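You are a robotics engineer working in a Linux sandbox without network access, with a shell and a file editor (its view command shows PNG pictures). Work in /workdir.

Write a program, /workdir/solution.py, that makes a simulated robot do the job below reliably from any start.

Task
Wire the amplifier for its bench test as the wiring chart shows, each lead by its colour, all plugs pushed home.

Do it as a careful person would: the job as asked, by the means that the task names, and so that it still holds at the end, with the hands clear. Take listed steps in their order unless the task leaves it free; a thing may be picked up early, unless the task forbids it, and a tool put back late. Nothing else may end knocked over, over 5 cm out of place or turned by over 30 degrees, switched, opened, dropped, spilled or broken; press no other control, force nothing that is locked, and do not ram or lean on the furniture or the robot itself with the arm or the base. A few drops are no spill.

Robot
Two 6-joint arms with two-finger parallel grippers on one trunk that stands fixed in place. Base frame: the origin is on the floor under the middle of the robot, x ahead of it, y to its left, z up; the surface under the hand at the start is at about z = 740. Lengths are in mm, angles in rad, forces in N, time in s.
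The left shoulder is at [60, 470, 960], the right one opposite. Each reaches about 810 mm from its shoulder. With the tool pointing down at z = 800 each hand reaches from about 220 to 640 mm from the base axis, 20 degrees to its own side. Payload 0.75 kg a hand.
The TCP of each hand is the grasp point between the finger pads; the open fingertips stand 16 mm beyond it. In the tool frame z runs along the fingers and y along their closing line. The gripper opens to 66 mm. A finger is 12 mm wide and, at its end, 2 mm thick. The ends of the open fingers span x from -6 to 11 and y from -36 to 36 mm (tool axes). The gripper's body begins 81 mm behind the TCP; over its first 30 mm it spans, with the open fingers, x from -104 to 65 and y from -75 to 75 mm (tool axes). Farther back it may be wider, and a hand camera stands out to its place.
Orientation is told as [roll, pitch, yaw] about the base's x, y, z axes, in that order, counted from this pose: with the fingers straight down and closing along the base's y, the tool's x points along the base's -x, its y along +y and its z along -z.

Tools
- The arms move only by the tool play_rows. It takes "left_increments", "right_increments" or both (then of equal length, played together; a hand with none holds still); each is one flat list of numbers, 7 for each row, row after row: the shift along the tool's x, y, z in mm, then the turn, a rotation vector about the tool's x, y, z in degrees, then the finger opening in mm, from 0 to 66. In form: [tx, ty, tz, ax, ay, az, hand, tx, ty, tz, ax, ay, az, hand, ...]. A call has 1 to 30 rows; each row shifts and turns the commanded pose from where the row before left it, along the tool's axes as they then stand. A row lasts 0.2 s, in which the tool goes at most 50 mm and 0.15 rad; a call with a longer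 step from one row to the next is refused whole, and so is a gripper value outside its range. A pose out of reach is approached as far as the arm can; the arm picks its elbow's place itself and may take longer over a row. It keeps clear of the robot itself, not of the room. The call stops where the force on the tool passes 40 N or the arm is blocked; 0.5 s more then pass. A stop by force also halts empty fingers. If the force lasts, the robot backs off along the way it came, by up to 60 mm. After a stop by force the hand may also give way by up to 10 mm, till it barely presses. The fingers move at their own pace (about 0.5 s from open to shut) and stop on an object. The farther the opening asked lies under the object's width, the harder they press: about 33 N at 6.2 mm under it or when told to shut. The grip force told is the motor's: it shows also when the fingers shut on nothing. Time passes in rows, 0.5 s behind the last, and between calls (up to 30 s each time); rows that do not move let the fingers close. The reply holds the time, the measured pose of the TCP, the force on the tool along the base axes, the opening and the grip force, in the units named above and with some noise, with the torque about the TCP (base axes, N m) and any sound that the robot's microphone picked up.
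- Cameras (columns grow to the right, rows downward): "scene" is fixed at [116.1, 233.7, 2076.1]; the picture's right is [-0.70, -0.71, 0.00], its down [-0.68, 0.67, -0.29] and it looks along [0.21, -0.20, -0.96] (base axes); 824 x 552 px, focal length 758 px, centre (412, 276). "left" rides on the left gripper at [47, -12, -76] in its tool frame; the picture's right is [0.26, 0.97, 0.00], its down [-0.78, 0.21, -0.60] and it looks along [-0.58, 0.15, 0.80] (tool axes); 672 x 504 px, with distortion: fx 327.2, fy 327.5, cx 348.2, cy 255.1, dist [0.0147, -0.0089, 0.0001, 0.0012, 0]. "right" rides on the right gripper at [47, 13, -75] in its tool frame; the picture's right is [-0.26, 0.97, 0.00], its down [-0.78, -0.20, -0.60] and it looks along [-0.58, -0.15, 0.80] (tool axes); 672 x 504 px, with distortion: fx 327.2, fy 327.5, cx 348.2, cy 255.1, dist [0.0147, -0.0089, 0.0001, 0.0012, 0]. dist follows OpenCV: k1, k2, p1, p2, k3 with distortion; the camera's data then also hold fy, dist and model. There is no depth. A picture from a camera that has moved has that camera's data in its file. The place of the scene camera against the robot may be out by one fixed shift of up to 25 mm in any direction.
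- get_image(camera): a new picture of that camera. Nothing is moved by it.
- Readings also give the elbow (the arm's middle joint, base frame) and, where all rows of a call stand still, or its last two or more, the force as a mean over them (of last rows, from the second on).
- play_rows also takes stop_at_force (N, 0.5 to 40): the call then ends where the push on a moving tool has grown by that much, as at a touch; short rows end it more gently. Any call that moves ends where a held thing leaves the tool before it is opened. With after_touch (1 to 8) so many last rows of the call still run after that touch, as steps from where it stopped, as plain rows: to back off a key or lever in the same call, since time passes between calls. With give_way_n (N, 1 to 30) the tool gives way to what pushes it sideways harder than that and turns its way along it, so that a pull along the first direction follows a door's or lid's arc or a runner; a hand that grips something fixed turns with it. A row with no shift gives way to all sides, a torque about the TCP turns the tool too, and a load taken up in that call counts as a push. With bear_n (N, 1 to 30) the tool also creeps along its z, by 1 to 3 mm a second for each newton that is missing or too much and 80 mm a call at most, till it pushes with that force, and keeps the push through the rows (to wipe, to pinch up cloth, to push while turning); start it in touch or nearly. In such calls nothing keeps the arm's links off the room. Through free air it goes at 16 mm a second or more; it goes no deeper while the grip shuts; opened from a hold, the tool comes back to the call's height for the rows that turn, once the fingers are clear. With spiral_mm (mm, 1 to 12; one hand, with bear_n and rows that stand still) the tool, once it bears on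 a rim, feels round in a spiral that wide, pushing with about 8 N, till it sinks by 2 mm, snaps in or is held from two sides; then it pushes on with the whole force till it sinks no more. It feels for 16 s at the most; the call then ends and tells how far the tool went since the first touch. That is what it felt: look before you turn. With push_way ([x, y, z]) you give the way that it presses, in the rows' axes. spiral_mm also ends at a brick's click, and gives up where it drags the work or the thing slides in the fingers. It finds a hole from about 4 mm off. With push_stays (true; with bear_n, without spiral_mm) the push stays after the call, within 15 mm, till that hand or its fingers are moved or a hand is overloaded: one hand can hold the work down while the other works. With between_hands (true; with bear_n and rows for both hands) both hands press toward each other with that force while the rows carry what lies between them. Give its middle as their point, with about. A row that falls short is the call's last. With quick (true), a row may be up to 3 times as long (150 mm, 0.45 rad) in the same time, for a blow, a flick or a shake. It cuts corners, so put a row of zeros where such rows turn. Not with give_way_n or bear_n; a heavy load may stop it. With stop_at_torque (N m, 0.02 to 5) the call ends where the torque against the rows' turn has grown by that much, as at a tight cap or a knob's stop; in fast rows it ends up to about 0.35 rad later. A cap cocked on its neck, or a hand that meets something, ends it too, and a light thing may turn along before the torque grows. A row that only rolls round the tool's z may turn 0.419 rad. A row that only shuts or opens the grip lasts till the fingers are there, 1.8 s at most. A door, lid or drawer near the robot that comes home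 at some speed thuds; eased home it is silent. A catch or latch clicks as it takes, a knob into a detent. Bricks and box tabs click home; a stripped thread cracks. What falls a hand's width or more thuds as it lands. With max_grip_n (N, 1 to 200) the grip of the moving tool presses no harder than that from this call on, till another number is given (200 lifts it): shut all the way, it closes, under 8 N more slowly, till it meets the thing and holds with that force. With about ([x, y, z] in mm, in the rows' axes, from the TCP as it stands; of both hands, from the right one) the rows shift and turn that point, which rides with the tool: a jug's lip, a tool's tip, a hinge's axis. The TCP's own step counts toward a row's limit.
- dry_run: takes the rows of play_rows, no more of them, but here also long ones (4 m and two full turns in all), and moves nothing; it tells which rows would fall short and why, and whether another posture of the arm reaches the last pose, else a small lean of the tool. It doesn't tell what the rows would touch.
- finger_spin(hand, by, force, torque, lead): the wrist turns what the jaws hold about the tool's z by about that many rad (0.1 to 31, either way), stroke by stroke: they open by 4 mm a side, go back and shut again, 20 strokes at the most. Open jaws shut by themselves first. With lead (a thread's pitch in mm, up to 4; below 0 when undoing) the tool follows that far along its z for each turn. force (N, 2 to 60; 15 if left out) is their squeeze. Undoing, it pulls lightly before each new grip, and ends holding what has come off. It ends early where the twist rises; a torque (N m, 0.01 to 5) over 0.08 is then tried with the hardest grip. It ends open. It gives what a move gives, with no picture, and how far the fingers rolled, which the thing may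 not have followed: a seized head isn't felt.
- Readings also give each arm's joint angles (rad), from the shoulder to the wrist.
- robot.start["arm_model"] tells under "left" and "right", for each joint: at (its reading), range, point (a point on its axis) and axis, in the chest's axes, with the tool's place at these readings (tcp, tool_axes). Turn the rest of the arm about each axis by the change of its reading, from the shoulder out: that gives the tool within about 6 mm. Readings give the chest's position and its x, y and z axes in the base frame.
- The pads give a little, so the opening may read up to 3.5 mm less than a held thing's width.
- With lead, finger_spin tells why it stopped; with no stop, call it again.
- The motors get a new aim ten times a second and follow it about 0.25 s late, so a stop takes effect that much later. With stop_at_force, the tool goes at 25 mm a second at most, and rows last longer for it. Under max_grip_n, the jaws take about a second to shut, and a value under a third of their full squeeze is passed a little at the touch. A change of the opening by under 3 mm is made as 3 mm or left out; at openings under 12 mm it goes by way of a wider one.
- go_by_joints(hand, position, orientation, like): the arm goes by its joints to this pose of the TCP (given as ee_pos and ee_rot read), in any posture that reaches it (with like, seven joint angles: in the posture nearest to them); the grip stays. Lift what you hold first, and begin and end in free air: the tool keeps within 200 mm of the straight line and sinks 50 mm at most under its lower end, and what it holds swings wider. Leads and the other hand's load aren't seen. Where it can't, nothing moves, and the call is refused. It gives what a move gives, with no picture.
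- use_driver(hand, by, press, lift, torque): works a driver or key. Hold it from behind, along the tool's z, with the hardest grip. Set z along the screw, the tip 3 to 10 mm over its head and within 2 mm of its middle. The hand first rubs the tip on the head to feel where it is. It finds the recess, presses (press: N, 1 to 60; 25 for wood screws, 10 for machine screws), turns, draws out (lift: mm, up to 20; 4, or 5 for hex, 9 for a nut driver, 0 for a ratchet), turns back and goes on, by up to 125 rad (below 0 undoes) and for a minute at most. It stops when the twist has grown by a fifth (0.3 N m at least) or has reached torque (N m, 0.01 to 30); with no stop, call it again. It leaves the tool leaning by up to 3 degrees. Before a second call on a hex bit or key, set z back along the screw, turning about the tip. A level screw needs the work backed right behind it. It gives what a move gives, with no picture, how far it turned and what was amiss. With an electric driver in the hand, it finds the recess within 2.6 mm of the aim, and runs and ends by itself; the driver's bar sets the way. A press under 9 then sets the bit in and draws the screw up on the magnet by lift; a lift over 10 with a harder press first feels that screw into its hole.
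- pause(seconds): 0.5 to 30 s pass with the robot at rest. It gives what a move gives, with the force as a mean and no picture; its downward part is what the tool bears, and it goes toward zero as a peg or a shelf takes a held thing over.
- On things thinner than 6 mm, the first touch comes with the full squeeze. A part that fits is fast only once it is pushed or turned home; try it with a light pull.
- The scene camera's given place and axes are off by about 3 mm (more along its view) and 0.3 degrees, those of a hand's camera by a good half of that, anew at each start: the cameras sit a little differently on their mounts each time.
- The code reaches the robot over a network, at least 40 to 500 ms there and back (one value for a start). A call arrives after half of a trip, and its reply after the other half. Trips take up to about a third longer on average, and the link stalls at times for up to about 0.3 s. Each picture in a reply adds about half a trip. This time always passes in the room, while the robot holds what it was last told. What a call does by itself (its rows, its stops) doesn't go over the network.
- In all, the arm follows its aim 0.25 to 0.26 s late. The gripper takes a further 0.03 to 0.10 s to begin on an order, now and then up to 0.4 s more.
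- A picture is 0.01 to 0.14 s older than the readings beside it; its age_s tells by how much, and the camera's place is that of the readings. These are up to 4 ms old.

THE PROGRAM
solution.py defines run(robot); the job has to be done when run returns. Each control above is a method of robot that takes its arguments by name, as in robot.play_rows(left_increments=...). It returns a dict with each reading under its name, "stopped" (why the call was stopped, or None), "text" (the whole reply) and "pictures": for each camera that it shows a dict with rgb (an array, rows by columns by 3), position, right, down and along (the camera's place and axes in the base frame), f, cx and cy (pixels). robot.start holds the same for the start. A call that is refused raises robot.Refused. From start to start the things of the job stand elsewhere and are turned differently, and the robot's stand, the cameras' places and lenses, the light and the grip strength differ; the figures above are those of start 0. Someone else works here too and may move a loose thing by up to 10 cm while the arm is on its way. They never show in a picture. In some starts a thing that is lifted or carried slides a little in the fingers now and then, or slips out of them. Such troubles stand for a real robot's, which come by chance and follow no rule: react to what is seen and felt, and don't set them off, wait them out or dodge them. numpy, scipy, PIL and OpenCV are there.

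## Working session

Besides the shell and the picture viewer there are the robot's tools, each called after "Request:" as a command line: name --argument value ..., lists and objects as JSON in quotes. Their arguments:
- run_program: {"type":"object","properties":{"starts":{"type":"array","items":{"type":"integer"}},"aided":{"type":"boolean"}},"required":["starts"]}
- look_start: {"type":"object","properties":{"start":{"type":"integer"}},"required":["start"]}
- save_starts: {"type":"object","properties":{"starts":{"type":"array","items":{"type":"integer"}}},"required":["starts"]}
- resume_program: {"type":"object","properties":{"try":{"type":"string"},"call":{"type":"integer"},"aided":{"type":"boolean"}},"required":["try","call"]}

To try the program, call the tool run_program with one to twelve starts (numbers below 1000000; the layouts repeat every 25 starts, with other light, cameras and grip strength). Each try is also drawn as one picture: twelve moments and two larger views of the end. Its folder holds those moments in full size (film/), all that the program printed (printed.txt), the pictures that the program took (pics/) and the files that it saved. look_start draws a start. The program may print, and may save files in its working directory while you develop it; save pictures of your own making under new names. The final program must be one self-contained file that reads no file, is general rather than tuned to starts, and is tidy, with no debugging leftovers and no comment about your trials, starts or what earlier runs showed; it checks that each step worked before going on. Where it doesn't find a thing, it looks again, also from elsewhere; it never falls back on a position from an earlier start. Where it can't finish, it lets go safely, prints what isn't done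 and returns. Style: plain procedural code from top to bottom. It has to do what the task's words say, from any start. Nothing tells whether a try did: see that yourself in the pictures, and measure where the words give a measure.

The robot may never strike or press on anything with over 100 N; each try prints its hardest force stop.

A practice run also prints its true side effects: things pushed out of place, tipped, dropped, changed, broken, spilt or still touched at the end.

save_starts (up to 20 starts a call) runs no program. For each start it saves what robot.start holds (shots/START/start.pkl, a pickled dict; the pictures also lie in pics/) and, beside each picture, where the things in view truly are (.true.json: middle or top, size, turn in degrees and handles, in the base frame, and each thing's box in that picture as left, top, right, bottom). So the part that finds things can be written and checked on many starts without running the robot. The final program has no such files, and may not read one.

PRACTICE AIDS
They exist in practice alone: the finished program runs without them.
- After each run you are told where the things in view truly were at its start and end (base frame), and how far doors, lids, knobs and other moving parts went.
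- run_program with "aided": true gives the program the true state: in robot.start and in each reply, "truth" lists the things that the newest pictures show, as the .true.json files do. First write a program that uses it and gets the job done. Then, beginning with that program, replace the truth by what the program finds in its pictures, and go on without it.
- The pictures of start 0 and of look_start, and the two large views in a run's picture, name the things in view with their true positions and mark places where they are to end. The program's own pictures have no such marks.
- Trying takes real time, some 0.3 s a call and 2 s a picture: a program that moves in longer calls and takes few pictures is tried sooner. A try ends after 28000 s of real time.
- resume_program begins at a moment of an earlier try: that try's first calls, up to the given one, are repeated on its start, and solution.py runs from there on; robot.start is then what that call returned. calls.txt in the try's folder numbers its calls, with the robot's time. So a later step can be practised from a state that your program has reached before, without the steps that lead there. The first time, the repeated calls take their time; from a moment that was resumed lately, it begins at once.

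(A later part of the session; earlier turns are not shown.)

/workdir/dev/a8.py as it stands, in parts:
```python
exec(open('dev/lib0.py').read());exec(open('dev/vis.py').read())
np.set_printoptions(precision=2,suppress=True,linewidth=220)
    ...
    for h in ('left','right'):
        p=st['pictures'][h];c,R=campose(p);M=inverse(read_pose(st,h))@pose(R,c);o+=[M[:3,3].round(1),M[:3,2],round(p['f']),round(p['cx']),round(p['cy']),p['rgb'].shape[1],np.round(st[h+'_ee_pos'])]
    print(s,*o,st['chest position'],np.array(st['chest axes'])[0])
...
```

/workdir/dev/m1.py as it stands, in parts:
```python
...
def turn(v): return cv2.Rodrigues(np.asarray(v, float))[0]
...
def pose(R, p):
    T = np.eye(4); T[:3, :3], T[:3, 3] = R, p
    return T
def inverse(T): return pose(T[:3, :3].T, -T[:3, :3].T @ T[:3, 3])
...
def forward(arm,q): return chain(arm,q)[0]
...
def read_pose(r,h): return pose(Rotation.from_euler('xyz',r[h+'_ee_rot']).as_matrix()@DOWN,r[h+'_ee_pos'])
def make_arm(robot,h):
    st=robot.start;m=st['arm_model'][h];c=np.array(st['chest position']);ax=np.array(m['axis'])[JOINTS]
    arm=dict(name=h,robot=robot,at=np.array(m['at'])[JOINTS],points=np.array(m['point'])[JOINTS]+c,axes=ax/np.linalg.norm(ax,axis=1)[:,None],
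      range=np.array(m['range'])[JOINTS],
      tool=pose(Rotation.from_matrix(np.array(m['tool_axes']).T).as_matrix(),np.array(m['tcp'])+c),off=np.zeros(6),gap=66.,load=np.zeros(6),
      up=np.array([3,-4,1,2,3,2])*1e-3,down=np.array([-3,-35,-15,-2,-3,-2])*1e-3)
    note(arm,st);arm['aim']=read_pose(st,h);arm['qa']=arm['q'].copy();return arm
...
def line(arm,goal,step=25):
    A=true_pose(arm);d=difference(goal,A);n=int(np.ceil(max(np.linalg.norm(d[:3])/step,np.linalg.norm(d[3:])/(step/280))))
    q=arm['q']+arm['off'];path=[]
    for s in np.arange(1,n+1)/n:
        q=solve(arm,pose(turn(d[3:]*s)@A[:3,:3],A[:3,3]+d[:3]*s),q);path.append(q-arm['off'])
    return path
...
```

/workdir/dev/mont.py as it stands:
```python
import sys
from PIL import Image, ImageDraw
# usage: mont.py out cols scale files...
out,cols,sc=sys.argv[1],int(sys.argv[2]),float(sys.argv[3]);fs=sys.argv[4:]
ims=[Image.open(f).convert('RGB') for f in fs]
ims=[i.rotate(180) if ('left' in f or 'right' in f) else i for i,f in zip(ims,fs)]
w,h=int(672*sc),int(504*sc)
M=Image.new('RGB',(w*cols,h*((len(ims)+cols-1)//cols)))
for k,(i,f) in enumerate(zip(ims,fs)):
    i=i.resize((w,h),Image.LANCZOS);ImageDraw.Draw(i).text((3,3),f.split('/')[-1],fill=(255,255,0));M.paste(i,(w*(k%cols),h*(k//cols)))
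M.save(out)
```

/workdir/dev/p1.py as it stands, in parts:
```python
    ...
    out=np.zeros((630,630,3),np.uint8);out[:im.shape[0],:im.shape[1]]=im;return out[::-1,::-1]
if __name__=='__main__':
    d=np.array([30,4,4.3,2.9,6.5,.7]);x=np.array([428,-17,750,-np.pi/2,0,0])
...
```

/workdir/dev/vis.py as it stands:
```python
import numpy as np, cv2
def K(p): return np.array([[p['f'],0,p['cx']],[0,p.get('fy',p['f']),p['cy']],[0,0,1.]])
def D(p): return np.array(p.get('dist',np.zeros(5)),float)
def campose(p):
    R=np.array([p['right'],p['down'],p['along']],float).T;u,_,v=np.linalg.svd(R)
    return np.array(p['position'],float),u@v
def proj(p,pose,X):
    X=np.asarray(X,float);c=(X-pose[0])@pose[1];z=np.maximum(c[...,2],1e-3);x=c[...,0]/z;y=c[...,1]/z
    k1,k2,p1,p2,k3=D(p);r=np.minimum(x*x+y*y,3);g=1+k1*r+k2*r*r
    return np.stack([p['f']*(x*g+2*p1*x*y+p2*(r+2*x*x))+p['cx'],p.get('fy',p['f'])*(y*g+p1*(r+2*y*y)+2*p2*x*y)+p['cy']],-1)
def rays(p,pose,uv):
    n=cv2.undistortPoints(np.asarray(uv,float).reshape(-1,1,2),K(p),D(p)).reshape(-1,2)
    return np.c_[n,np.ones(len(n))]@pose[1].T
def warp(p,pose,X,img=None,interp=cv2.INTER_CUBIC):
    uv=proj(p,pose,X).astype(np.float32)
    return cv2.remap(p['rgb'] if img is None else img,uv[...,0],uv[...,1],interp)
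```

```bash
cd /workdir; python dev/mont.py v/a.png 4 0.75 $(ls runs/011_start1/pics/*left.png | sed -n 2,13p); cut -c1-175 runs/011_start1/printed.txt | sed -n 1,200p | sed 's/F=.*//' | paste - - | cut -c1-200 | tail -50
```

```text
spin180 t=38.9 p=[328.26 149.91 881.37] q=[1.01 0.97 1.36 2.35 0.92 0.57] lag=[  1.5 -45.4  -2.2   6.    5.1  -2.7] 	    err [-1.74 -0.09  1.37  0.06  0.22  0.33]
g t=40.3 p=[331.45 149.37 880.27] q=[1.   0.97 1.35 2.35 0.91 0.57] lag=[ -1.6  -7.7 -13.    5.8   1.4  -5.8] 	    err [ 1.45 -0.63  0.27 -0.08 -0.02 -0.07]
spin225 t=43.2 p=[330.47 150.76 880.44] q=[1.01 0.98 1.35 2.36 0.91 1.33] lag=[ -0.   -9.6 -10.3  -5.6   1.5  17.1] 	    err [ 0.47  0.76  0.44  0.24 -0.55 -0.27]
g t=44.7 p=[330.14 150.45 880.43] q=[1.01 0.97 1.35 2.36 0.91 1.35] lag=[ -4.9 -46.2  -2.9  -5.7   9.4   6.4] 	    err [ 0.14  0.45  0.43 -0.22  0.13 -0.29]
spin270 t=47.6 p=[331.45 148.48 879.36] q=[1.   0.97 1.36 2.35 0.91 2.14] lag=[-0.9 -6.6 -5.9  2.8  7.3  0.5] 	    err [ 1.45 -1.52 -0.64 -0.18  0.22 -0.01]
g t=49.0 p=[330.05 149.2  879.26] q=[1.   0.97 1.35 2.35 0.91 2.13] lag=[  2.3  -5.9 -15.6   5.5   0.4  -3.1] 	    err [ 0.05 -0.8  -0.74 -0.18 -0.18  0.1 ]
g t=50.7 p=[330.15 149.4  879.36] q=[1.   0.97 1.35 2.35 0.91 2.14] lag=[  3.1  -5.5 -16.2   7.5   0.9   1.1] 	    err [ 0.15 -0.6  -0.64 -0.18  0.05  0.1 ]
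spin140 t=57.0 p=[330.17 150.39 878.95] q=[ 1.01  0.98  1.35  2.36  0.91 -0.14] lag=[  2.2  -8.2 -14.3   0.3   2.4  -1.7] 	    err [ 0.17  0.39 -1.05 -0.03  0.02 -0.13]
 t=63.5 p=[328.78 151.06 877.81] q=[ 1.01  0.98  1.34  2.34  0.92 -2.57] lag=[  1.8 -15.6  -5.8  10.6   0.7 -12.7] 	    err [-1.22  1.06 -2.19 -0.1   0.15  0.47]
r t=67.4 p=[ 320.35 -201.18  958.02] q=[ 0.66 -0.13  2.17  0.4   0.69 -0.81] lag=[ -1.1 -27.6   4.    8.   -6.5  -0.9] 	    err [ 0.35 -1.18  8.02  0.27 -0.64  0.14]
green t=69.8 p=[ 457.03 -190.12  838.73] q=[ 0.56  0.56  1.54  0.15  0.97 -1.08] lag=[  2.3  -1.4 -16.8   2.1   0.5  -0.4] 	    err [ 1.03 -2.12  1.73  0.01 -0.08  0.08]
green t=70.9 p=[ 458.27 -188.91  836.16] q=[ 0.56  0.57  1.53  0.15  0.97 -1.08] lag=[ 6.6 -7.7 -9.9  2.3 -1.   8.1] 	    err [ 2.27 -0.91 -0.84  0.01 -0.02  0.08]
green t=72.7 p=[ 455.51 -187.05  782.95] q=[ 0.62  0.71  1.46 -0.02  0.98 -0.92] lag=[  8.8  -1.9 -17.4  -7.5   3.4  14.3] 	    err [-0.49 -1.05  0.95  0.37  0.25  0.03]
green t=73.8 p=[ 455.2  -186.24  781.83] q=[ 0.63  0.72  1.46 -0.03  0.98 -0.91] lag=[  7.7  -2.6 -16.8  -5.7   0.6   9.5] 	    err [-0.8  -0.24 -0.17  0.08  0.27 -0.08]
green t=76.4 p=[ 477.15 -193.35  780.89] q=[ 0.59  0.76  1.38 -0.03  1.02 -0.25] lag=[  1.   -6.3 -13.7  -4.5   3.1  11.9] 	    err [ 0.58  0.14 -1.11  0.09  0.05  0.11]
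green t=77.5 p=[ 474.1  -194.42  779.62] q=[ 0.59  0.76  1.38 -0.03  1.03 -0.25] lag=[  4.6 -36.    1.8   1.1  -5.7   4.4] 	    err [-2.47 -0.93 -2.38 -0.58  0.51  0.01]
green t=80.4 p=[ 464.84 -213.13  776.26] q=[ 0.6   0.64  1.65 -0.14  0.73  0.53] lag=[  4.  -47.2   2.6  -2.5  -3.5   6.5] 	    err [-2.67 -0.69 -5.74 -0.45  0.72 -0.  ]
green t=81.5 p=[ 467.24 -213.66  779.59] q=[ 0.59  0.63  1.65 -0.13  0.72  0.51] lag=[  3.4 -50.1   3.1  -6.3  -2.   11.2] 	    err [-0.27 -1.22 -2.41 -0.17  0.34  0.55]
green t=83.4 p=[ 457.17 -214.69  784.74] q=[ 0.66  0.53  1.91 -0.59  0.38  1.01] lag=[  8.  -43.7   5.3 -13.9  -3.8  19.7] 	    err [ 1.47 -0.16  2.74  0.17 -0.1  -0.04]
green t=84.4 p=[ 453.67 -216.29  781.31] q=[ 0.66  0.53  1.92 -0.61  0.37  1.02] lag=[ 6.9 -2.  -5.5 -0.7  1.8  5.7] 	    err [-2.03 -1.77 -0.69 -0.08  0.09  0.03]
green t=88.7 p=[ 456.72 -217.5   774.51] q=[ 0.41  0.63  1.74  0.61  0.71 -1.62] lag=[  0.1 -11.   -7.5   1.2   0.5  -2.1] 	    err [ 0.72  0.5  -2.49 -0.25  0.01  0.21]
green t=89.8 p=[ 457.01 -216.83  777.23] q=[ 0.41  0.63  1.75  0.62  0.71 -1.63] lag=[ -0.4 -46.6   1.8   1.8   0.7   6.9] 	    err [ 1.01  1.17  0.23  0.08 -0.32  0.41]
 t=91.9 p=[ 426.69 -218.05  877.97] q=[ 0.5   0.36  1.74  0.26  0.94 -1.2 ] lag=[  9.3 -44.3 -10.2  -8.4   2.2  12.7] 	    err [ 0.69 -0.05  0.97  0.31 -0.09 -0.15]
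black t=93.6 p=[ 351.32 -179.93  835.68] q=[ 0.75  0.34  1.94  0.1   0.73 -0.55] lag=[  4.6 -12.7   4.7  -5.6  -2.7   8.2] 	    err [-0.45  1.7  -0.32  0.01  0.1   0.04]
black t=94.6 p=[ 351.8  -182.55  836.44] q=[ 0.74  0.33  1.95  0.09  0.73 -0.55] lag=[  0.3 -41.5   0.2   0.3   0.3   2.3] 	    err [ 0.03 -0.92  0.44 -0.11 -0.23  0.21]
black t=96.3 p=[ 352.79 -178.76  782.47] q=[ 0.79  0.53  1.83 -0.03  0.8  -0.41] lag=[  3.9  -8.3 -10.4   0.6   3.2   2.8] 	    err [ 0.38  0.98  1.47  0.12 -0.34 -0.11]
black t=97.3 p=[ 352.5  -179.24  780.86] q=[ 0.79  0.53  1.83 -0.03  0.8  -0.41] lag=[-1.6 -9.7 -9.6  6.1  2.7 -4.5] 	    err [ 0.08  0.5  -0.14 -0.06 -0.15 -0.11]
black t=100.0 p=[ 369.24 -193.84  782.22] q=[ 0.73  0.53  1.82 -0.02  0.81  0.22] lag=[ 2.6 -7.  -9.2 -5.  -3.5 12.2] 	    err [-0.19 -0.32  1.22  0.18  0.32 -0.26]
black t=101.1 p=[ 369.53 -193.87  781.7 ] q=[ 0.73  0.53  1.82 -0.03  0.81  0.23] lag=[ 6.1 -5.3  0.1 -2.7 -1.6  2.8] 	    err [ 0.1  -0.35  0.7   0.04 -0.01 -0.44]
black t=103.8 p=[ 374.43 -214.2   781.59] q=[ 0.69  0.51  1.86 -0.03  0.78  0.87] lag=[  0.8 -42.5   4.   -3.1  -2.5   8.1] 	    err [ 0.83  0.81  0.59  0.08 -0.07  0.05]
black t=104.9 p=[ 374.43 -214.3   781.69] q=[ 0.69  0.51  1.86 -0.03  0.78  0.87] lag=[  0.9 -42.5   6.3  -2.7  -3.    8.6] 	    err [ 0.83  0.71  0.69  0.08 -0.07  0.05]
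black t=106.5 p=[ 361.22 -213.7   782.28] q=[ 0.82  0.44  2.04 -0.44  0.57  1.34] lag=[  6.2 -37.7   3.3  -7.1  -5.1   6.9] 	    err [-0.53 -0.57  1.28  0.08  0.08 -0.34]
black t=107.6 p=[ 361.16 -212.7   780.21] q=[ 0.82  0.44  2.04 -0.44  0.57  1.34] lag=[  5.7  -7.  -10.5  -7.8   1.    7.2] 	    err [-0.59  0.43 -0.79  0.09  0.12  0.29]
black t=111.9 p=[ 342.99 -209.95  778.83] q=[ 0.62  0.38  2.25  0.98  0.3  -1.53] lag=[  1.1   1.8 -10.3  16.4   0.2 -14.5] 	    err [ 0.99  0.05  2.83  0.05 -0.26 -0.11]
black t=113.2 p=[ 342.21 -210.32  776.33] q=[ 0.62  0.39  2.25  0.98  0.3  -1.54] lag=[  1.3   1.2  -9.1  21.4  -0.7 -18.6] 	    err [ 0.21 -0.32  0.33 -0.15  0.03 -0.01]
 t=115.3 p=[ 313.09 -212.54  876.81] q=[ 0.73  0.08  2.17  0.17  0.69 -0.61] lag=[ 11.3 -32.3 -15.6  -0.6   3.    8.6] 	    err [ 1.09 -2.54  0.81 -0.03 -0.32 -0.13]
 t=118.2 p=[ 299.79 -400.02  954.7 ] q=[ 0.26 -0.51  2.46  0.01  0.86 -0.08] lag=[  2.5 -18.8   8.6  -6.1  -8.1   9.2] 	    err [-0.21 -0.02  4.7   0.26 -0.54 -0.05]
yellow t=121.7 p=[345.89 -65.85 835.34] q=[ 1.11  0.93  0.87 -0.08  1.12 -0.01] lag=[  1.3   3.7 -31.3   4.1   4.8   2. ] 	    err [-1.2   2.64 -0.66  0.51 -0.15 -0.18]
yellow t=122.8 p=[349.05 -69.34 835.99] q=[ 1.11  0.94  0.84 -0.07  1.12 -0.01] lag=[ -2.   -4.7 -13.4   4.   -0.6   0.3] 	    err [ 1.97 -0.85 -0.01 -0.04 -0.16  0.15]
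yellow t=124.5 p=[348.16 -70.13 778.94] q=[ 1.11  1.03  0.87 -0.07  1.02 -0.01] lag=[  4.  -11.7  14.   -3.1 -13.2   0.8] 	    err [ 0.13  0.13 -2.06  0.18  0.38  0.03]
yellow t=125.6 p=[347.16 -68.33 775.11] q=[ 1.11  1.03  0.88 -0.07  1.01 -0.01] lag=[  3.6 -45.3  11.7  -1.7 -10.5   2.4] 	    err [-0.86  1.92 -5.89  0.57  0.37  0.03]
yellow t=128.3 p=[363.61 -55.35 783.1 ] q=[ 1.12  1.03  0.85 -0.22  1.08  0.76] lag=[  3.   -9.  -12.9   1.8   3.3   3. ] 	    err [ 0.94 -1.36  2.1  -0.25 -0.3  -0.13]
yellow t=129.3 p=[360.14 -48.48 774.72] q=[ 1.12  1.03  0.88 -0.22  1.07  0.76] lag=[ -2.3  -6.6 -13.8   1.2   6.5  -1.4] 	    err [-2.53  5.51 -6.28  0.92  0.5   0.19]
yellow t=132.0 p=[362.44 -32.15 781.34] q=[ 1.13  1.06  0.8  -0.28  1.24  1.47] lag=[ -3.6  -6.1 -15.   -1.9   1.6  -0.9] 	    err [-0.99 -0.04  0.34  0.02  0.12  0.11]
yellow t=133.1 p=[363.8  -33.21 781.29] q=[ 1.13  1.06  0.79 -0.29  1.23  1.47] lag=[ -3.5  -8.1 -10.4  -0.1  -7.4  -3. ] 	    err [ 0.37 -1.09  0.29 -0.2  -0.13  0.05]
yellow t=134.4 p=[350.85 -36.22 777.6 ] q=[ 1.16  1.05  0.83 -0.34  1.22  1.52] lag=[  3.9 -48.5  -6.1  -9.   -3.4   5.4] 	    err [-1.17 -0.4  -3.4  -0.11  0.48 -0.15]
yellow t=135.4 p=[351.37 -36.21 780.49] q=[ 1.16  1.05  0.83 -0.34  1.22  1.52] lag=[  2.5 -46.7  -9.5  -3.5   7.2   3.2] 	    err [-0.65 -0.39 -0.51 -0.08  0.01 -0.18]
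yellow t=139.8 p=[334.58 -44.09 775.84] q=[ 1.11  0.79  1.41 -0.07  0.47 -0.01] lag=[ -3.  -52.5   2.6   3.6  -4.   -5.5] 	    err [ 1.58 -2.09 -0.16 -0.28 -0.19  0.12]
yellow t=140.8 p=[333.44 -42.45 776.67] q=[ 1.11  0.79  1.42 -0.07  0.48 -0.01] lag=[ -2.8 -51.7   3.7   2.    0.9  -5.9] 	    err [ 0.44 -0.45  0.67 -0.02  0.05  0.16]
 t=142.9 p=[302.93 -41.67 876.36] q=[ 1.16  0.66  1.24 -0.09  0.96  0.05] lag=[  2.2 -48.5 -16.6  -0.    7.5   0.3] 	    err [-0.07  0.33  0.36 -0.07 -0.18  0.01]
```

View /workdir/v/a.png

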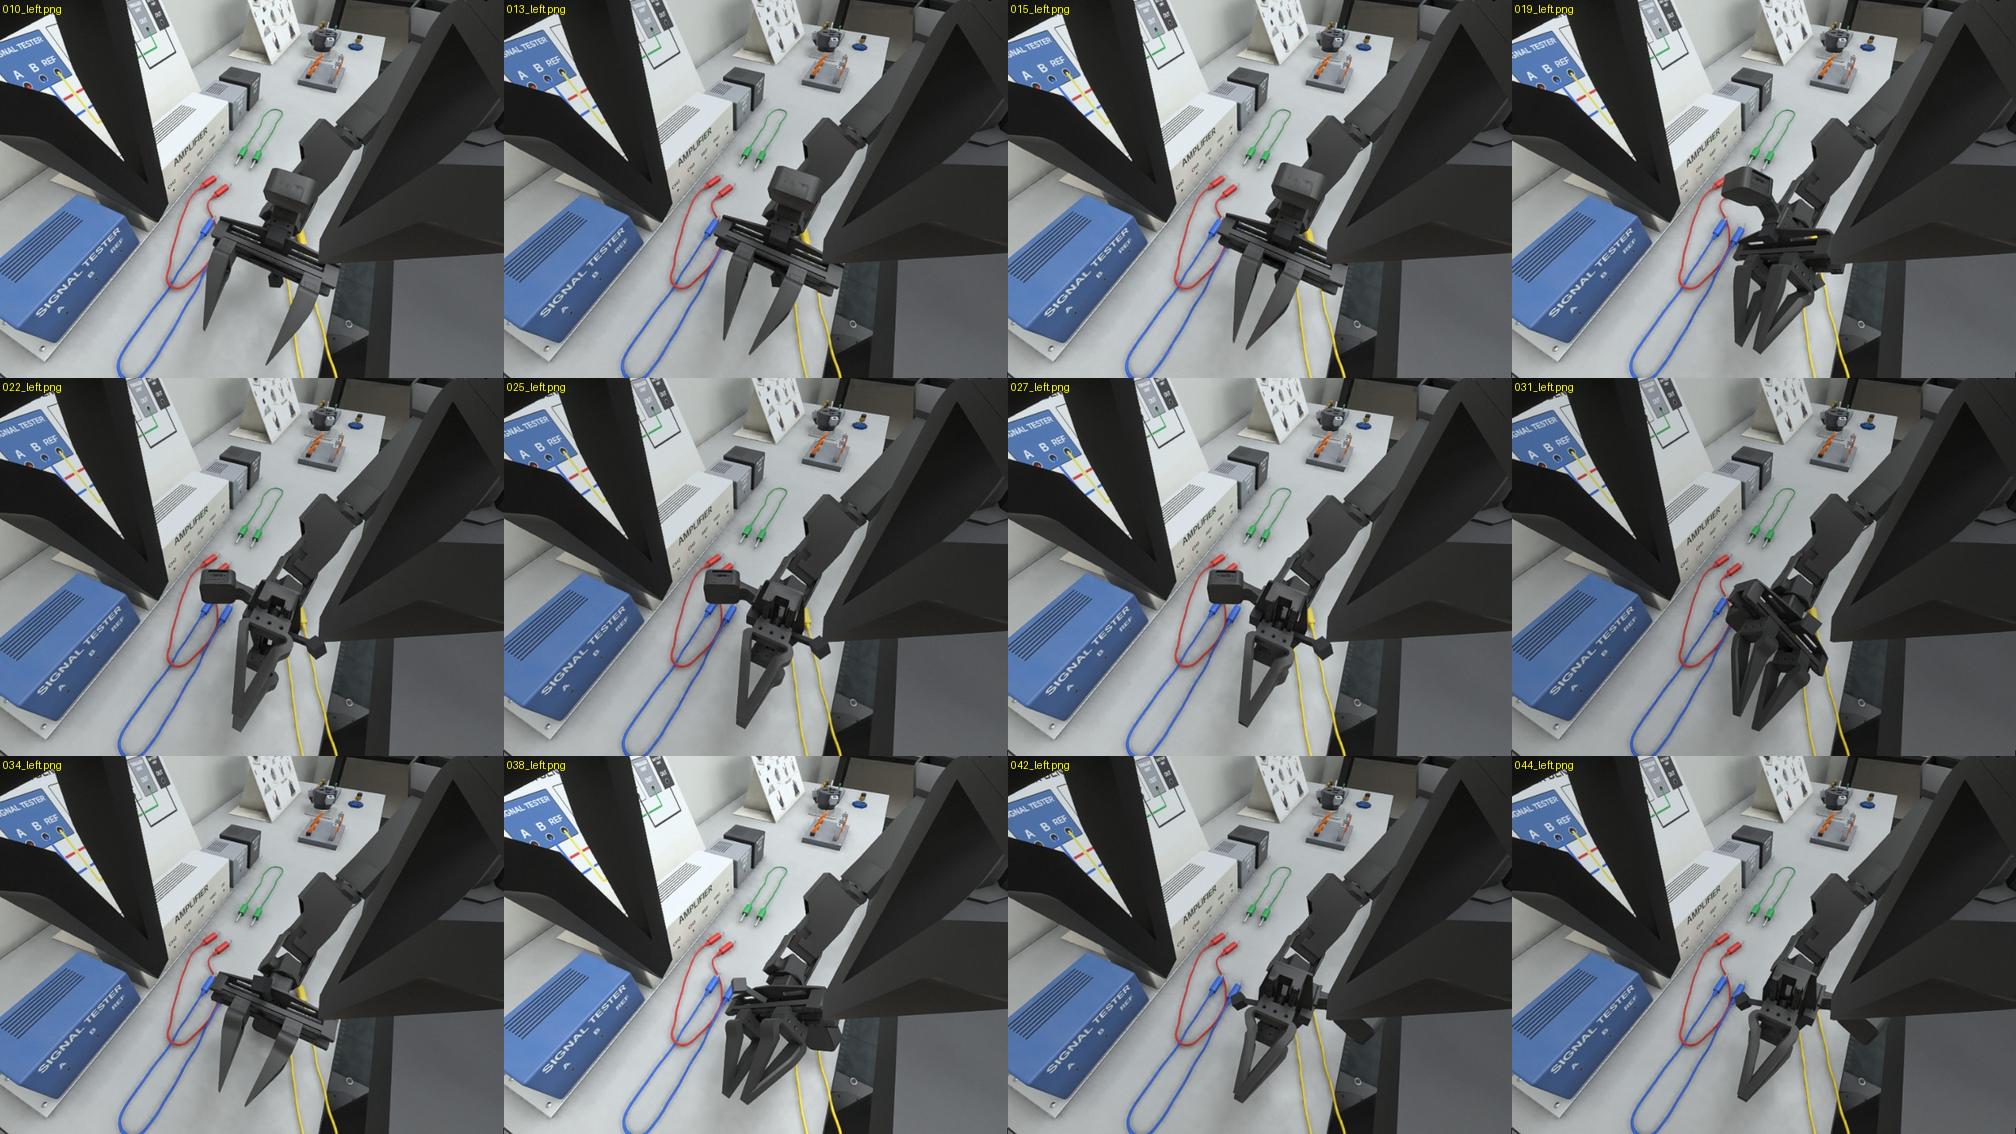

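```bash
cd /workdir; cat > dev/g1.py <<'EOF'
exec(open('dev/m1.py').read());exec(open('dev/vis.py').read())
G=pickle.load(open('runs/011_start1/log.pkl','rb'))
class Rb: start=pickle.load(open('shots/1/start.pkl','rb'))
L=make_arm(Rb,'left');R=make_arm(Rb,'right')
L['off']=np.radians([-1.61,-.575,-.14,4.06,1.99,.41]);R['off']=np.radians([-0.3,-.9,0.5,1.73,-0.49,-2.1])
A=dict(left=L,right=R)
def cam(e):
    p=e['r']['pictures'][e['cam']];c,Rc=campose(p);T=read_pose(e['last'],e['cam']);a=A[e['cam']];return p,forward(a,e['q']+a['off'])@inverse(T)@pose(Rc,c)
if __name__=='__main__':
  out=[]
  for e in G:
    if e['tag'] in('grip 0 26','grip 180 26','grip 90 12','grip 270 12'):
        p,C=cam(e);C=inverse(forward(R,e['other']+R['off']))@C;print(C[:3,3])
        s=4;a,z=np.meshgrid(np.arange(-115,115,1/s),np.arange(-160,30,1/s))
        X=np.stack([0*a,a,z],-1) if e['tag'].endswith('26') else np.stack([a,0*a+np.sign(C[1,3])*8,z],-1)
        im=warp(p,(C[:3,3],C[:3,:3]),X);im=(255*(im/255.)**.6).astype(np.uint8)
        for v in range(-100,101,20): cv2.line(im,((v+115)*s,0),((v+115)*s,2000),(255,255,0),1);cv2.putText(im,str(v),((v+115)*s,12),0,.45,(255,0,0))
        for v in range(-140,21,20): cv2.line(im,(0,(v+160)*s),(2000,(v+160)*s),(255,255,0),1);cv2.putText(im,str(v),(0,(v+160)*s),0,.45,(255,0,0))
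        out.append(im)
  cv2.imwrite('v/a.png',np.vstack([np.hstack(out[:2]),np.hstack(out[2:])])[...,::-1])
EOF
python dev/g1.py
```

```text
[-271.94   21.61   50.67]
[ 23.23 269.64  53.66]
[269.36 -23.6   53.31]
[ -22.63 -271.24   53.47]
```

View /workdir/v/a.png

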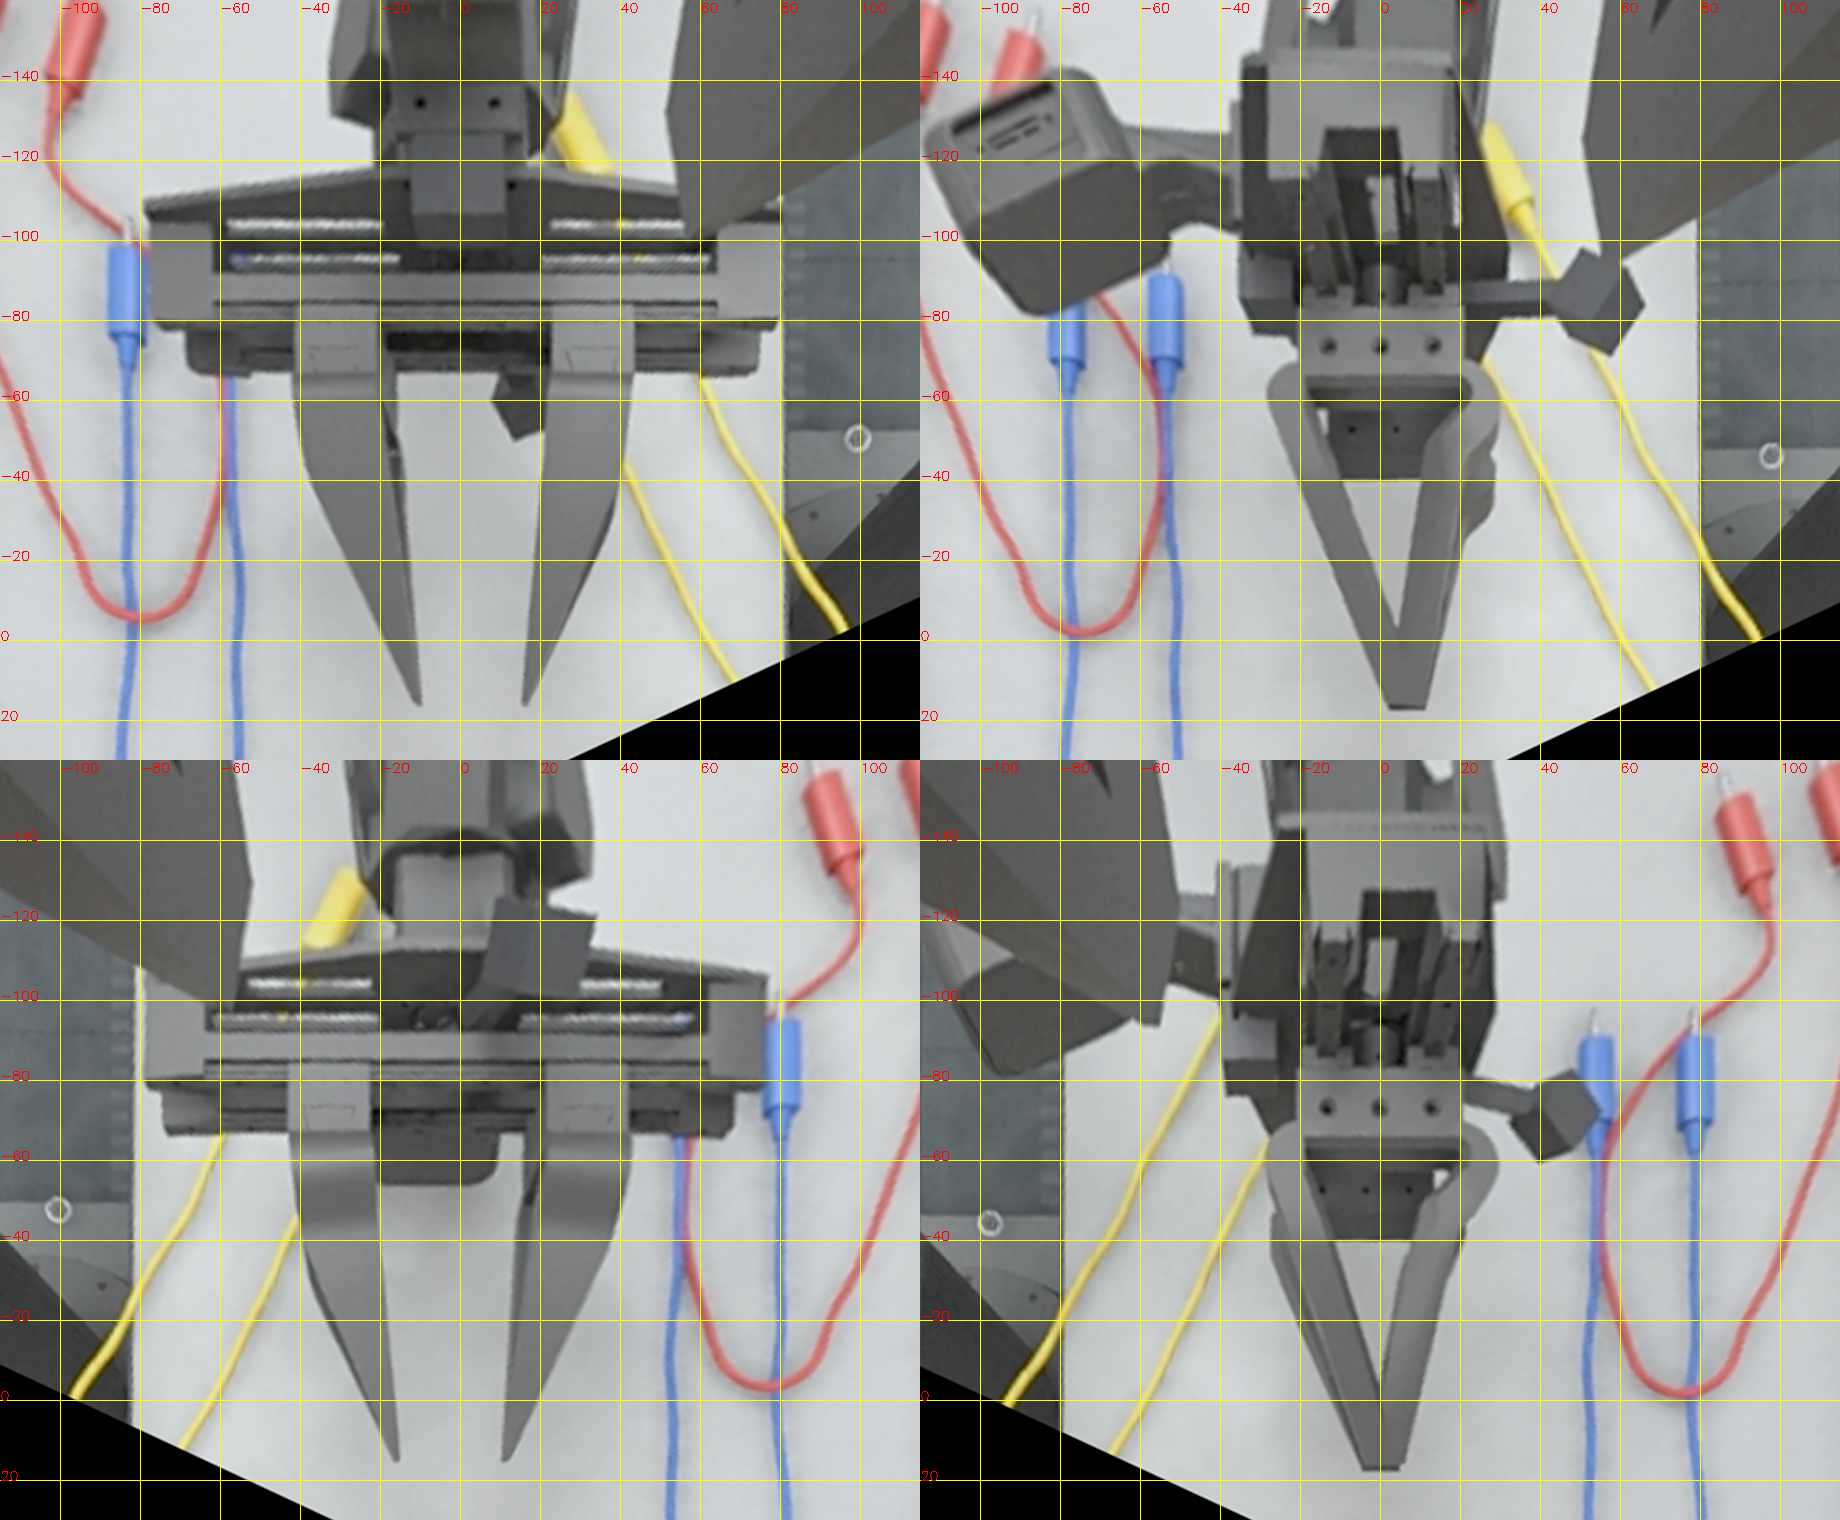

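```bash
cd /workdir; python dev/mont.py v/a.png 4 0.75 $(ls runs/011_start1/pics/*right.png | sed -n 2,13p) $(ls runs/011_start1/pics/*left.png | sed -n 15,18p)
```

```text
(no output)
```

View /workdir/v/a.png

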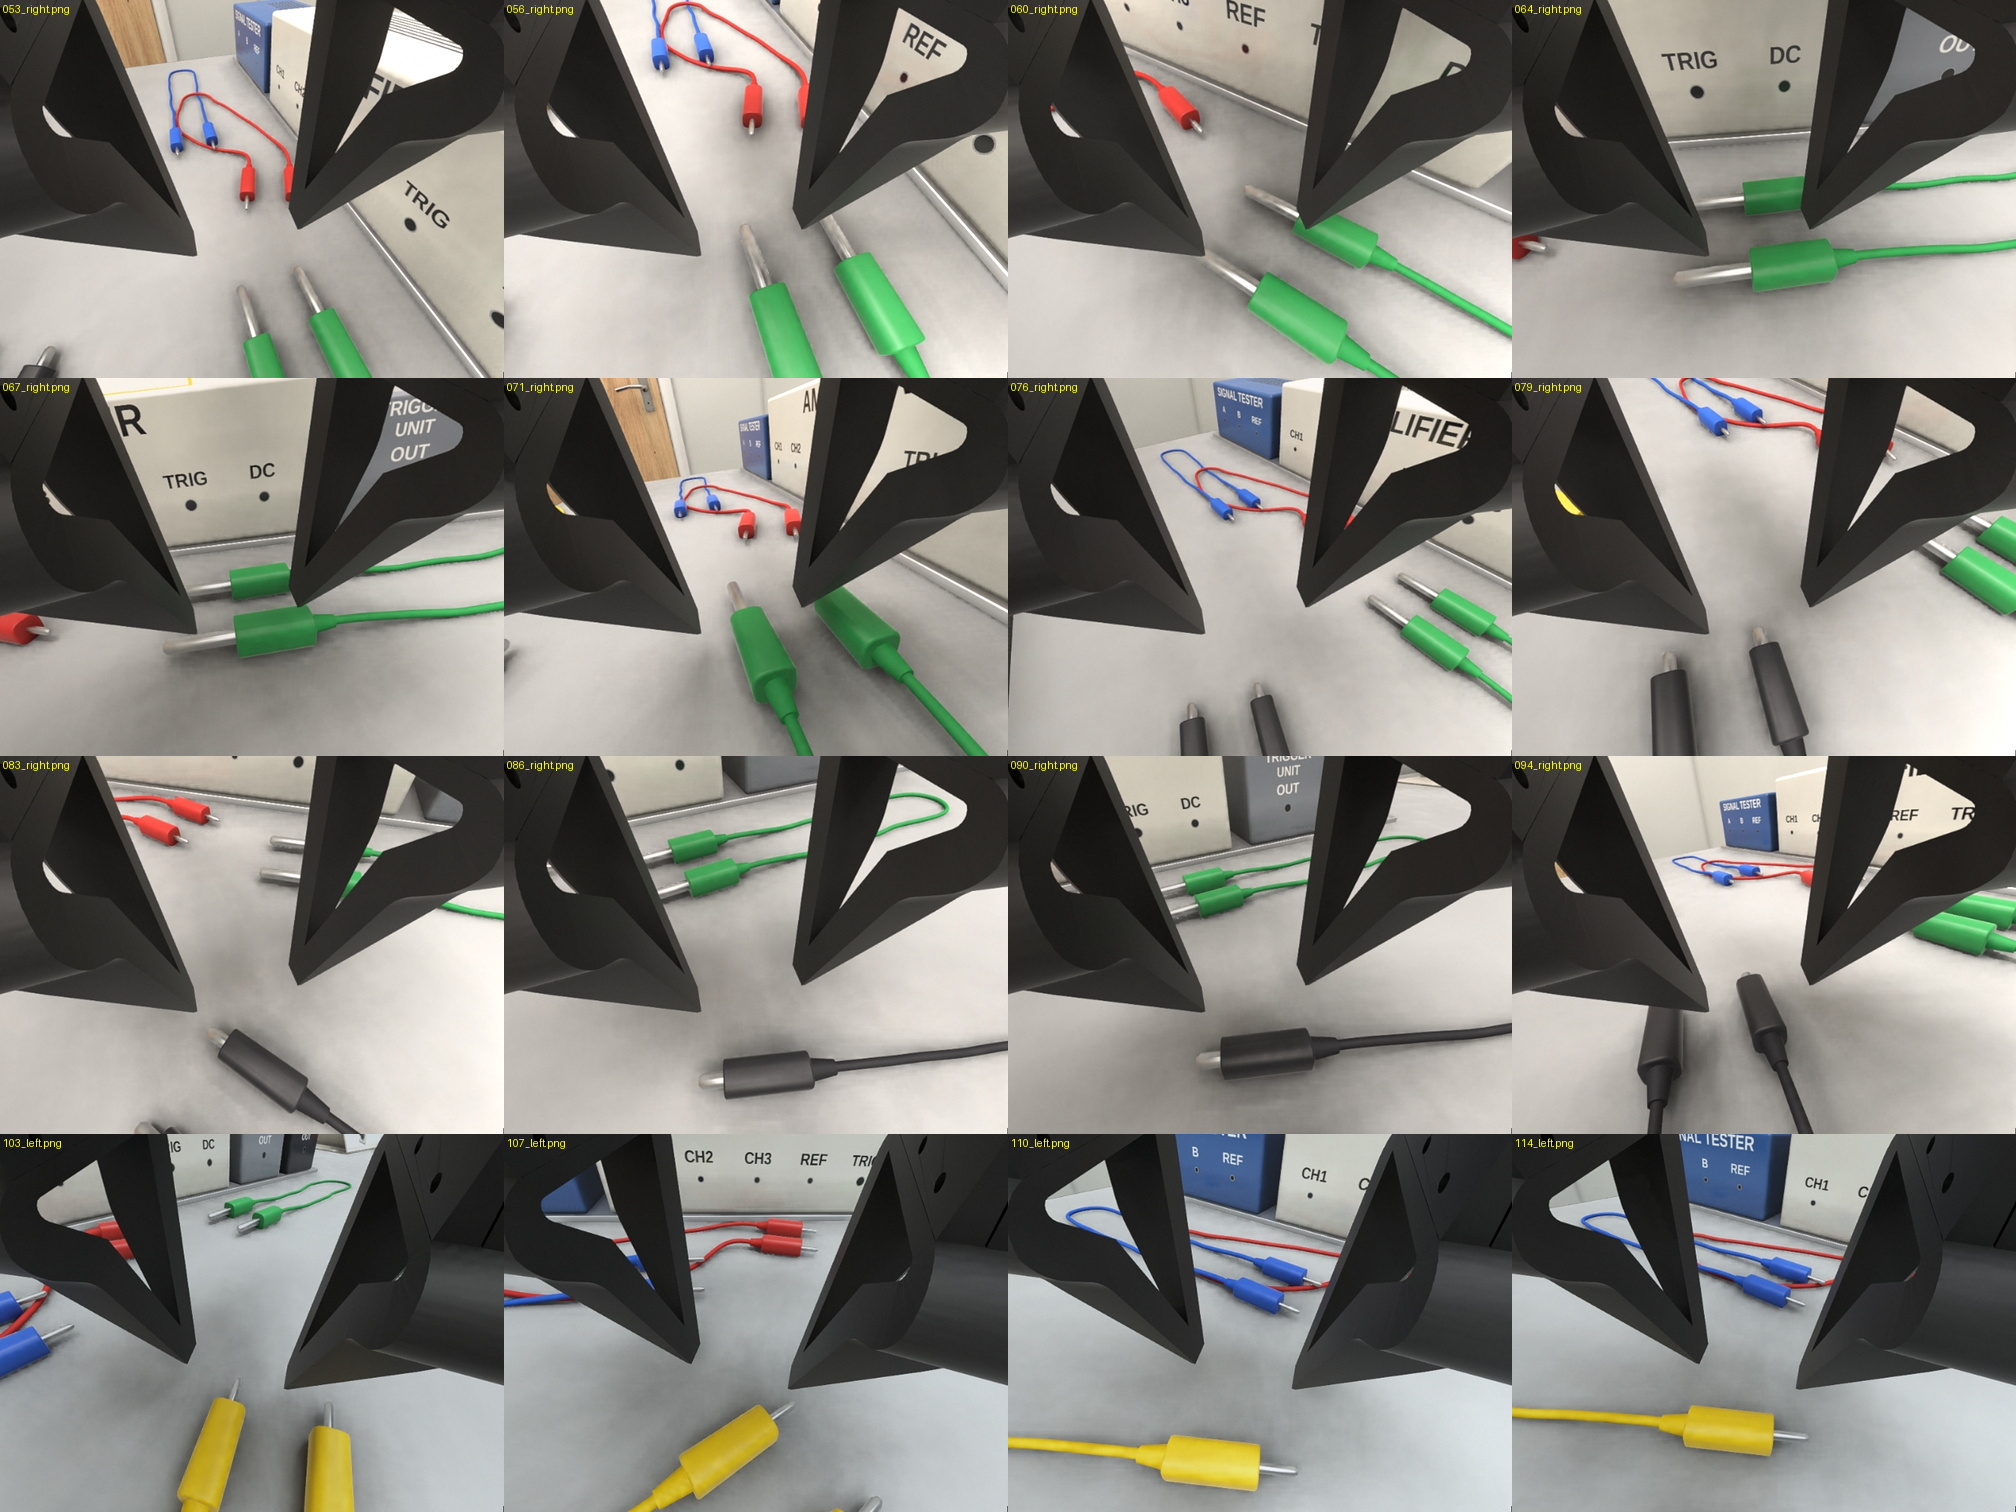

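```bash
cd /workdir; cat > dev/p2.py <<'EOF'
exec(open('dev/g1.py').read().split("if __name__")[0])
from scipy.optimize import least_squares
def mkview(e):
    p,C=cam(e);return dict(rgb=p['rgb'],p=p,C=C)
def project(v,X): return proj(v['p'],(v['C'][:3,3],v['C'][:3,:3]),X)
def place(T,X): return X@T[:3,:3].T+T[:3,3]
AN=np.linspace(0,2*np.pi,32,endpoint=False)
def ring(s,r,n=2):
    c,si=np.cos(AN),np.sin(AN);k=(np.abs(c)**n+np.abs(si)**n)**(-1/n)
    return np.c_[np.full(len(AN),s),r*k*c,r*k*si]
def parts(d,pin):
    lb,w,n,e,r0,r1,lboot=d
    return [np.vstack([ring(0,w-e,n),ring(-e,w,n),ring(-lb+e,w,n),ring(-lb,w-e,n)]),np.vstack([ring(-lb,r0),ring(-lb-lboot,r1)]),np.vstack([ring(-lb-lboot,2.3),ring(-lb-lboot-8,2.6)]),
      np.vstack([ring(0,pin[1]),ring(pin[0]-pin[1],pin[1]),ring(pin[0],pin[1]*.4)])]
def outline(v,T,P):
    uv=[project(v,place(T,x)) for x in P];H=[cv2.convexHull(u.astype(np.float32),returnPoints=False)[:,0] for u in uv];out=[]
    for i in (0,1):
        a=uv[i][H[i]];e=np.roll(a,-1,0)-a;l=np.linalg.norm(e,axis=1)+1e-9;c=np.r_[0,np.cumsum(l)];s=np.arange(0,c[-1],1.5);k=np.searchsorted(c,s,'right')-1;f=(s-c[k])/l[k]
        n=np.c_[e[:,1],-e[:,0]][k]/l[k,None];q=a[k]+e[k]*f[:,None];keep=np.ones(len(s),bool)
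        for j in range(4):
            if j!=i:
                poly=uv[j][H[j]].astype(np.float32);keep&=np.array([cv2.pointPolygonTest(poly,tuple(x),True)<-1 for x in q])
        out.append((i,H[i][k][keep],np.roll(H[i],-1)[k][keep],f[keep],n[keep]))
    return out
def opoints(O,P): return np.vstack([P[i][a]*(1-f[:,None])+P[i][b]*f[:,None] for i,a,b,f,n in O])
def edges(img,q,n,R):
    t=np.arange(-R-2.5,R+2.51,.25);g=(q[:,None]+n[:,None]*t[:,None]).astype(np.float32)
    pr=cv2.remap(img,g[...,0],g[...,1],cv2.INTER_LINEAR)
    k=np.arange(-10,11)*.25;k=-k*np.exp(-k**2/2/.9**2);k/=k[k>0].sum()
    d=cv2.filter2D(pr,-1,k[None])[:,10:-10];t=t[10:-10];i=d.argmax(1).clip(1,len(t)-2);r=np.arange(len(q));a,b,c=d[r,i-1],d[r,i],d[r,i+1]
    return t[i]+.125*((a-c)/np.minimum(a-2*b+c,-1e-9)).clip(-1,1),b*((b>=a)&(b>=c))
def plugness(rgb,c):
    f=rgb.astype(np.float32);r,g,b=f[...,0],f[...,1],f[...,2]
    return dict(red=r-g,blue=b-r,yellow=r-b,green=g-(r+b)/2,black=-(r+g+b)/3)[c]
def pp(x): return pose(turn([0,0,x[3]])@turn([0,x[4],0])@turn([x[5],0,0]),x[:3])
def draw(v,T,P,w=190,sc=2.6):
    U=[project(v,place(T,x)) for x in P];c=(np.vstack(U).min(0)+np.vstack(U).max(0))/2;o=c-w/2
    im=cv2.warpAffine(v['rgb'],np.array([[sc,0,-o[0]*sc],[0,sc,-o[1]*sc]]),(int(w*sc),int(w*sc)),flags=cv2.INTER_CUBIC)
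    for u in U: cv2.polylines(im,[cv2.convexHull(((u-o)*sc*16).astype(np.int32))],True,(255,0,255),1,cv2.LINE_AA,4)
    return im[::-1,::-1]
if __name__=='__main__':
  rows=[]
  for name,c,yaw,pin,d,sel in (('green',[456,-218,747.5],92,(30,3.175),[32,7.5,3.5,.7,4.4,2.9,10],[2,3,4,5]),('black',[342,-210,746.5],71,(9.5,2.75),[32,6.5,3.5,.7,4.4,2.9,10],[2,3,4,5]),('yellow',[333,-42,746.5],-62,(14,1.9),[32,6.5,3.5,.7,4.4,2.9,10],[2,3,4,5])):
    V=[mkview(e) for e in G if e['tag']==name and 'cam' in e];V=[V[i] for i in sel];d=np.array(d,float);y=np.radians(yaw);sh=(42-pin[0])/2
    x0=np.r_[np.array(c)+[np.cos(y)*sh,np.sin(y)*sh,0],y,0,0];xs=np.tile(x0,(len(V),1));M=[plugness(v['rgb'],name) for v in V]
    for it,Rr in enumerate((22,16,12,8,5,3,2,2,2,2,2,2,2)):
        obs=[];P=parts(d,pin)
        for v,x,m in zip(V,xs,M):
            O=outline(v,pp(x),P);n=np.vstack([o[4] for o in O]);q=project(v,place(pp(x),opoints(O,P)));t,s=edges(m,q,n,Rr);obs.append((O,n,q+n*t[:,None],(s/np.percentile(s,70)).clip(0,1)**2))
        def res(z):
            P=parts(z[:7],pin);X=z[7:].reshape(-1,6)
            return np.concatenate([w*((project(v,place(pp(x),opoints(O,P)))-e)*n).sum(1) for v,x,(O,n,e,w) in zip(V,X,obs)]+[(z[:7]-d)*(1000 if it<6 else np.array([.3,100,.3,.3,.3,.3,.3])),((X-x0)*[0,0,.2 if it>3 else 3,0,20,10 if it>3 else 100]).ravel()])
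        r=least_squares(res,np.r_[d,xs.ravel()],loss='cauchy' if it>3 else 'soft_l1',f_scale=max(.3,Rr/6),x_scale='jac',max_nfev=15);d=r.x[:7];xs=r.x[7:].reshape(-1,6)
    print(name,d,np.median(np.abs(r.fun)));print(np.c_[xs[:,:3],np.degrees(xs[:,3:])])
    rows.append(np.hstack([draw(v,pp(x),parts(d,pin),270,1.85) for v,x in zip(V,xs)]))
  cv2.imwrite('v/a.png',np.vstack(rows)[...,::-1])
EOF
python dev/p2.py
```

```text
green [32.81  7.5   3.7   0.5   4.24  2.77 10.38] 0.05899470913503735
[[ 456.59 -210.37  752.58   93.     -0.24    1.47]
 [ 455.98 -210.18  752.18   93.11   -0.44    2.16]
 [ 455.66 -210.22  752.29   94.24   -1.5     0.38]
 [ 456.97 -210.74  752.26   92.52    1.92   -1.99]]
black [33.8   6.5   4.54  0.45  4.43  2.93 10.66] 0.07322637782792212
[[ 348.25 -192.74  747.1    71.46    0.46   -0.15]
 [ 346.84 -192.31  747.46   71.78   -0.51    1.63]
 [ 348.71 -192.78  746.73   70.9     1.31   -0.85]
 [ 348.84 -190.48  748.15   71.72    0.44   -1.72]]
yellow [32.85  6.5   3.59  0.56  4.24  2.8  10.33] 0.047970081378637
[[340.66 -55.62 747.82 -62.59  -0.22  -2.28]
 [339.28 -54.95 747.38 -62.38   0.23  -2.23]
 [340.01 -54.98 747.31 -62.31   0.27  -2.79]
 [341.44 -57.05 747.66 -62.28   1.13   1.52]]
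```

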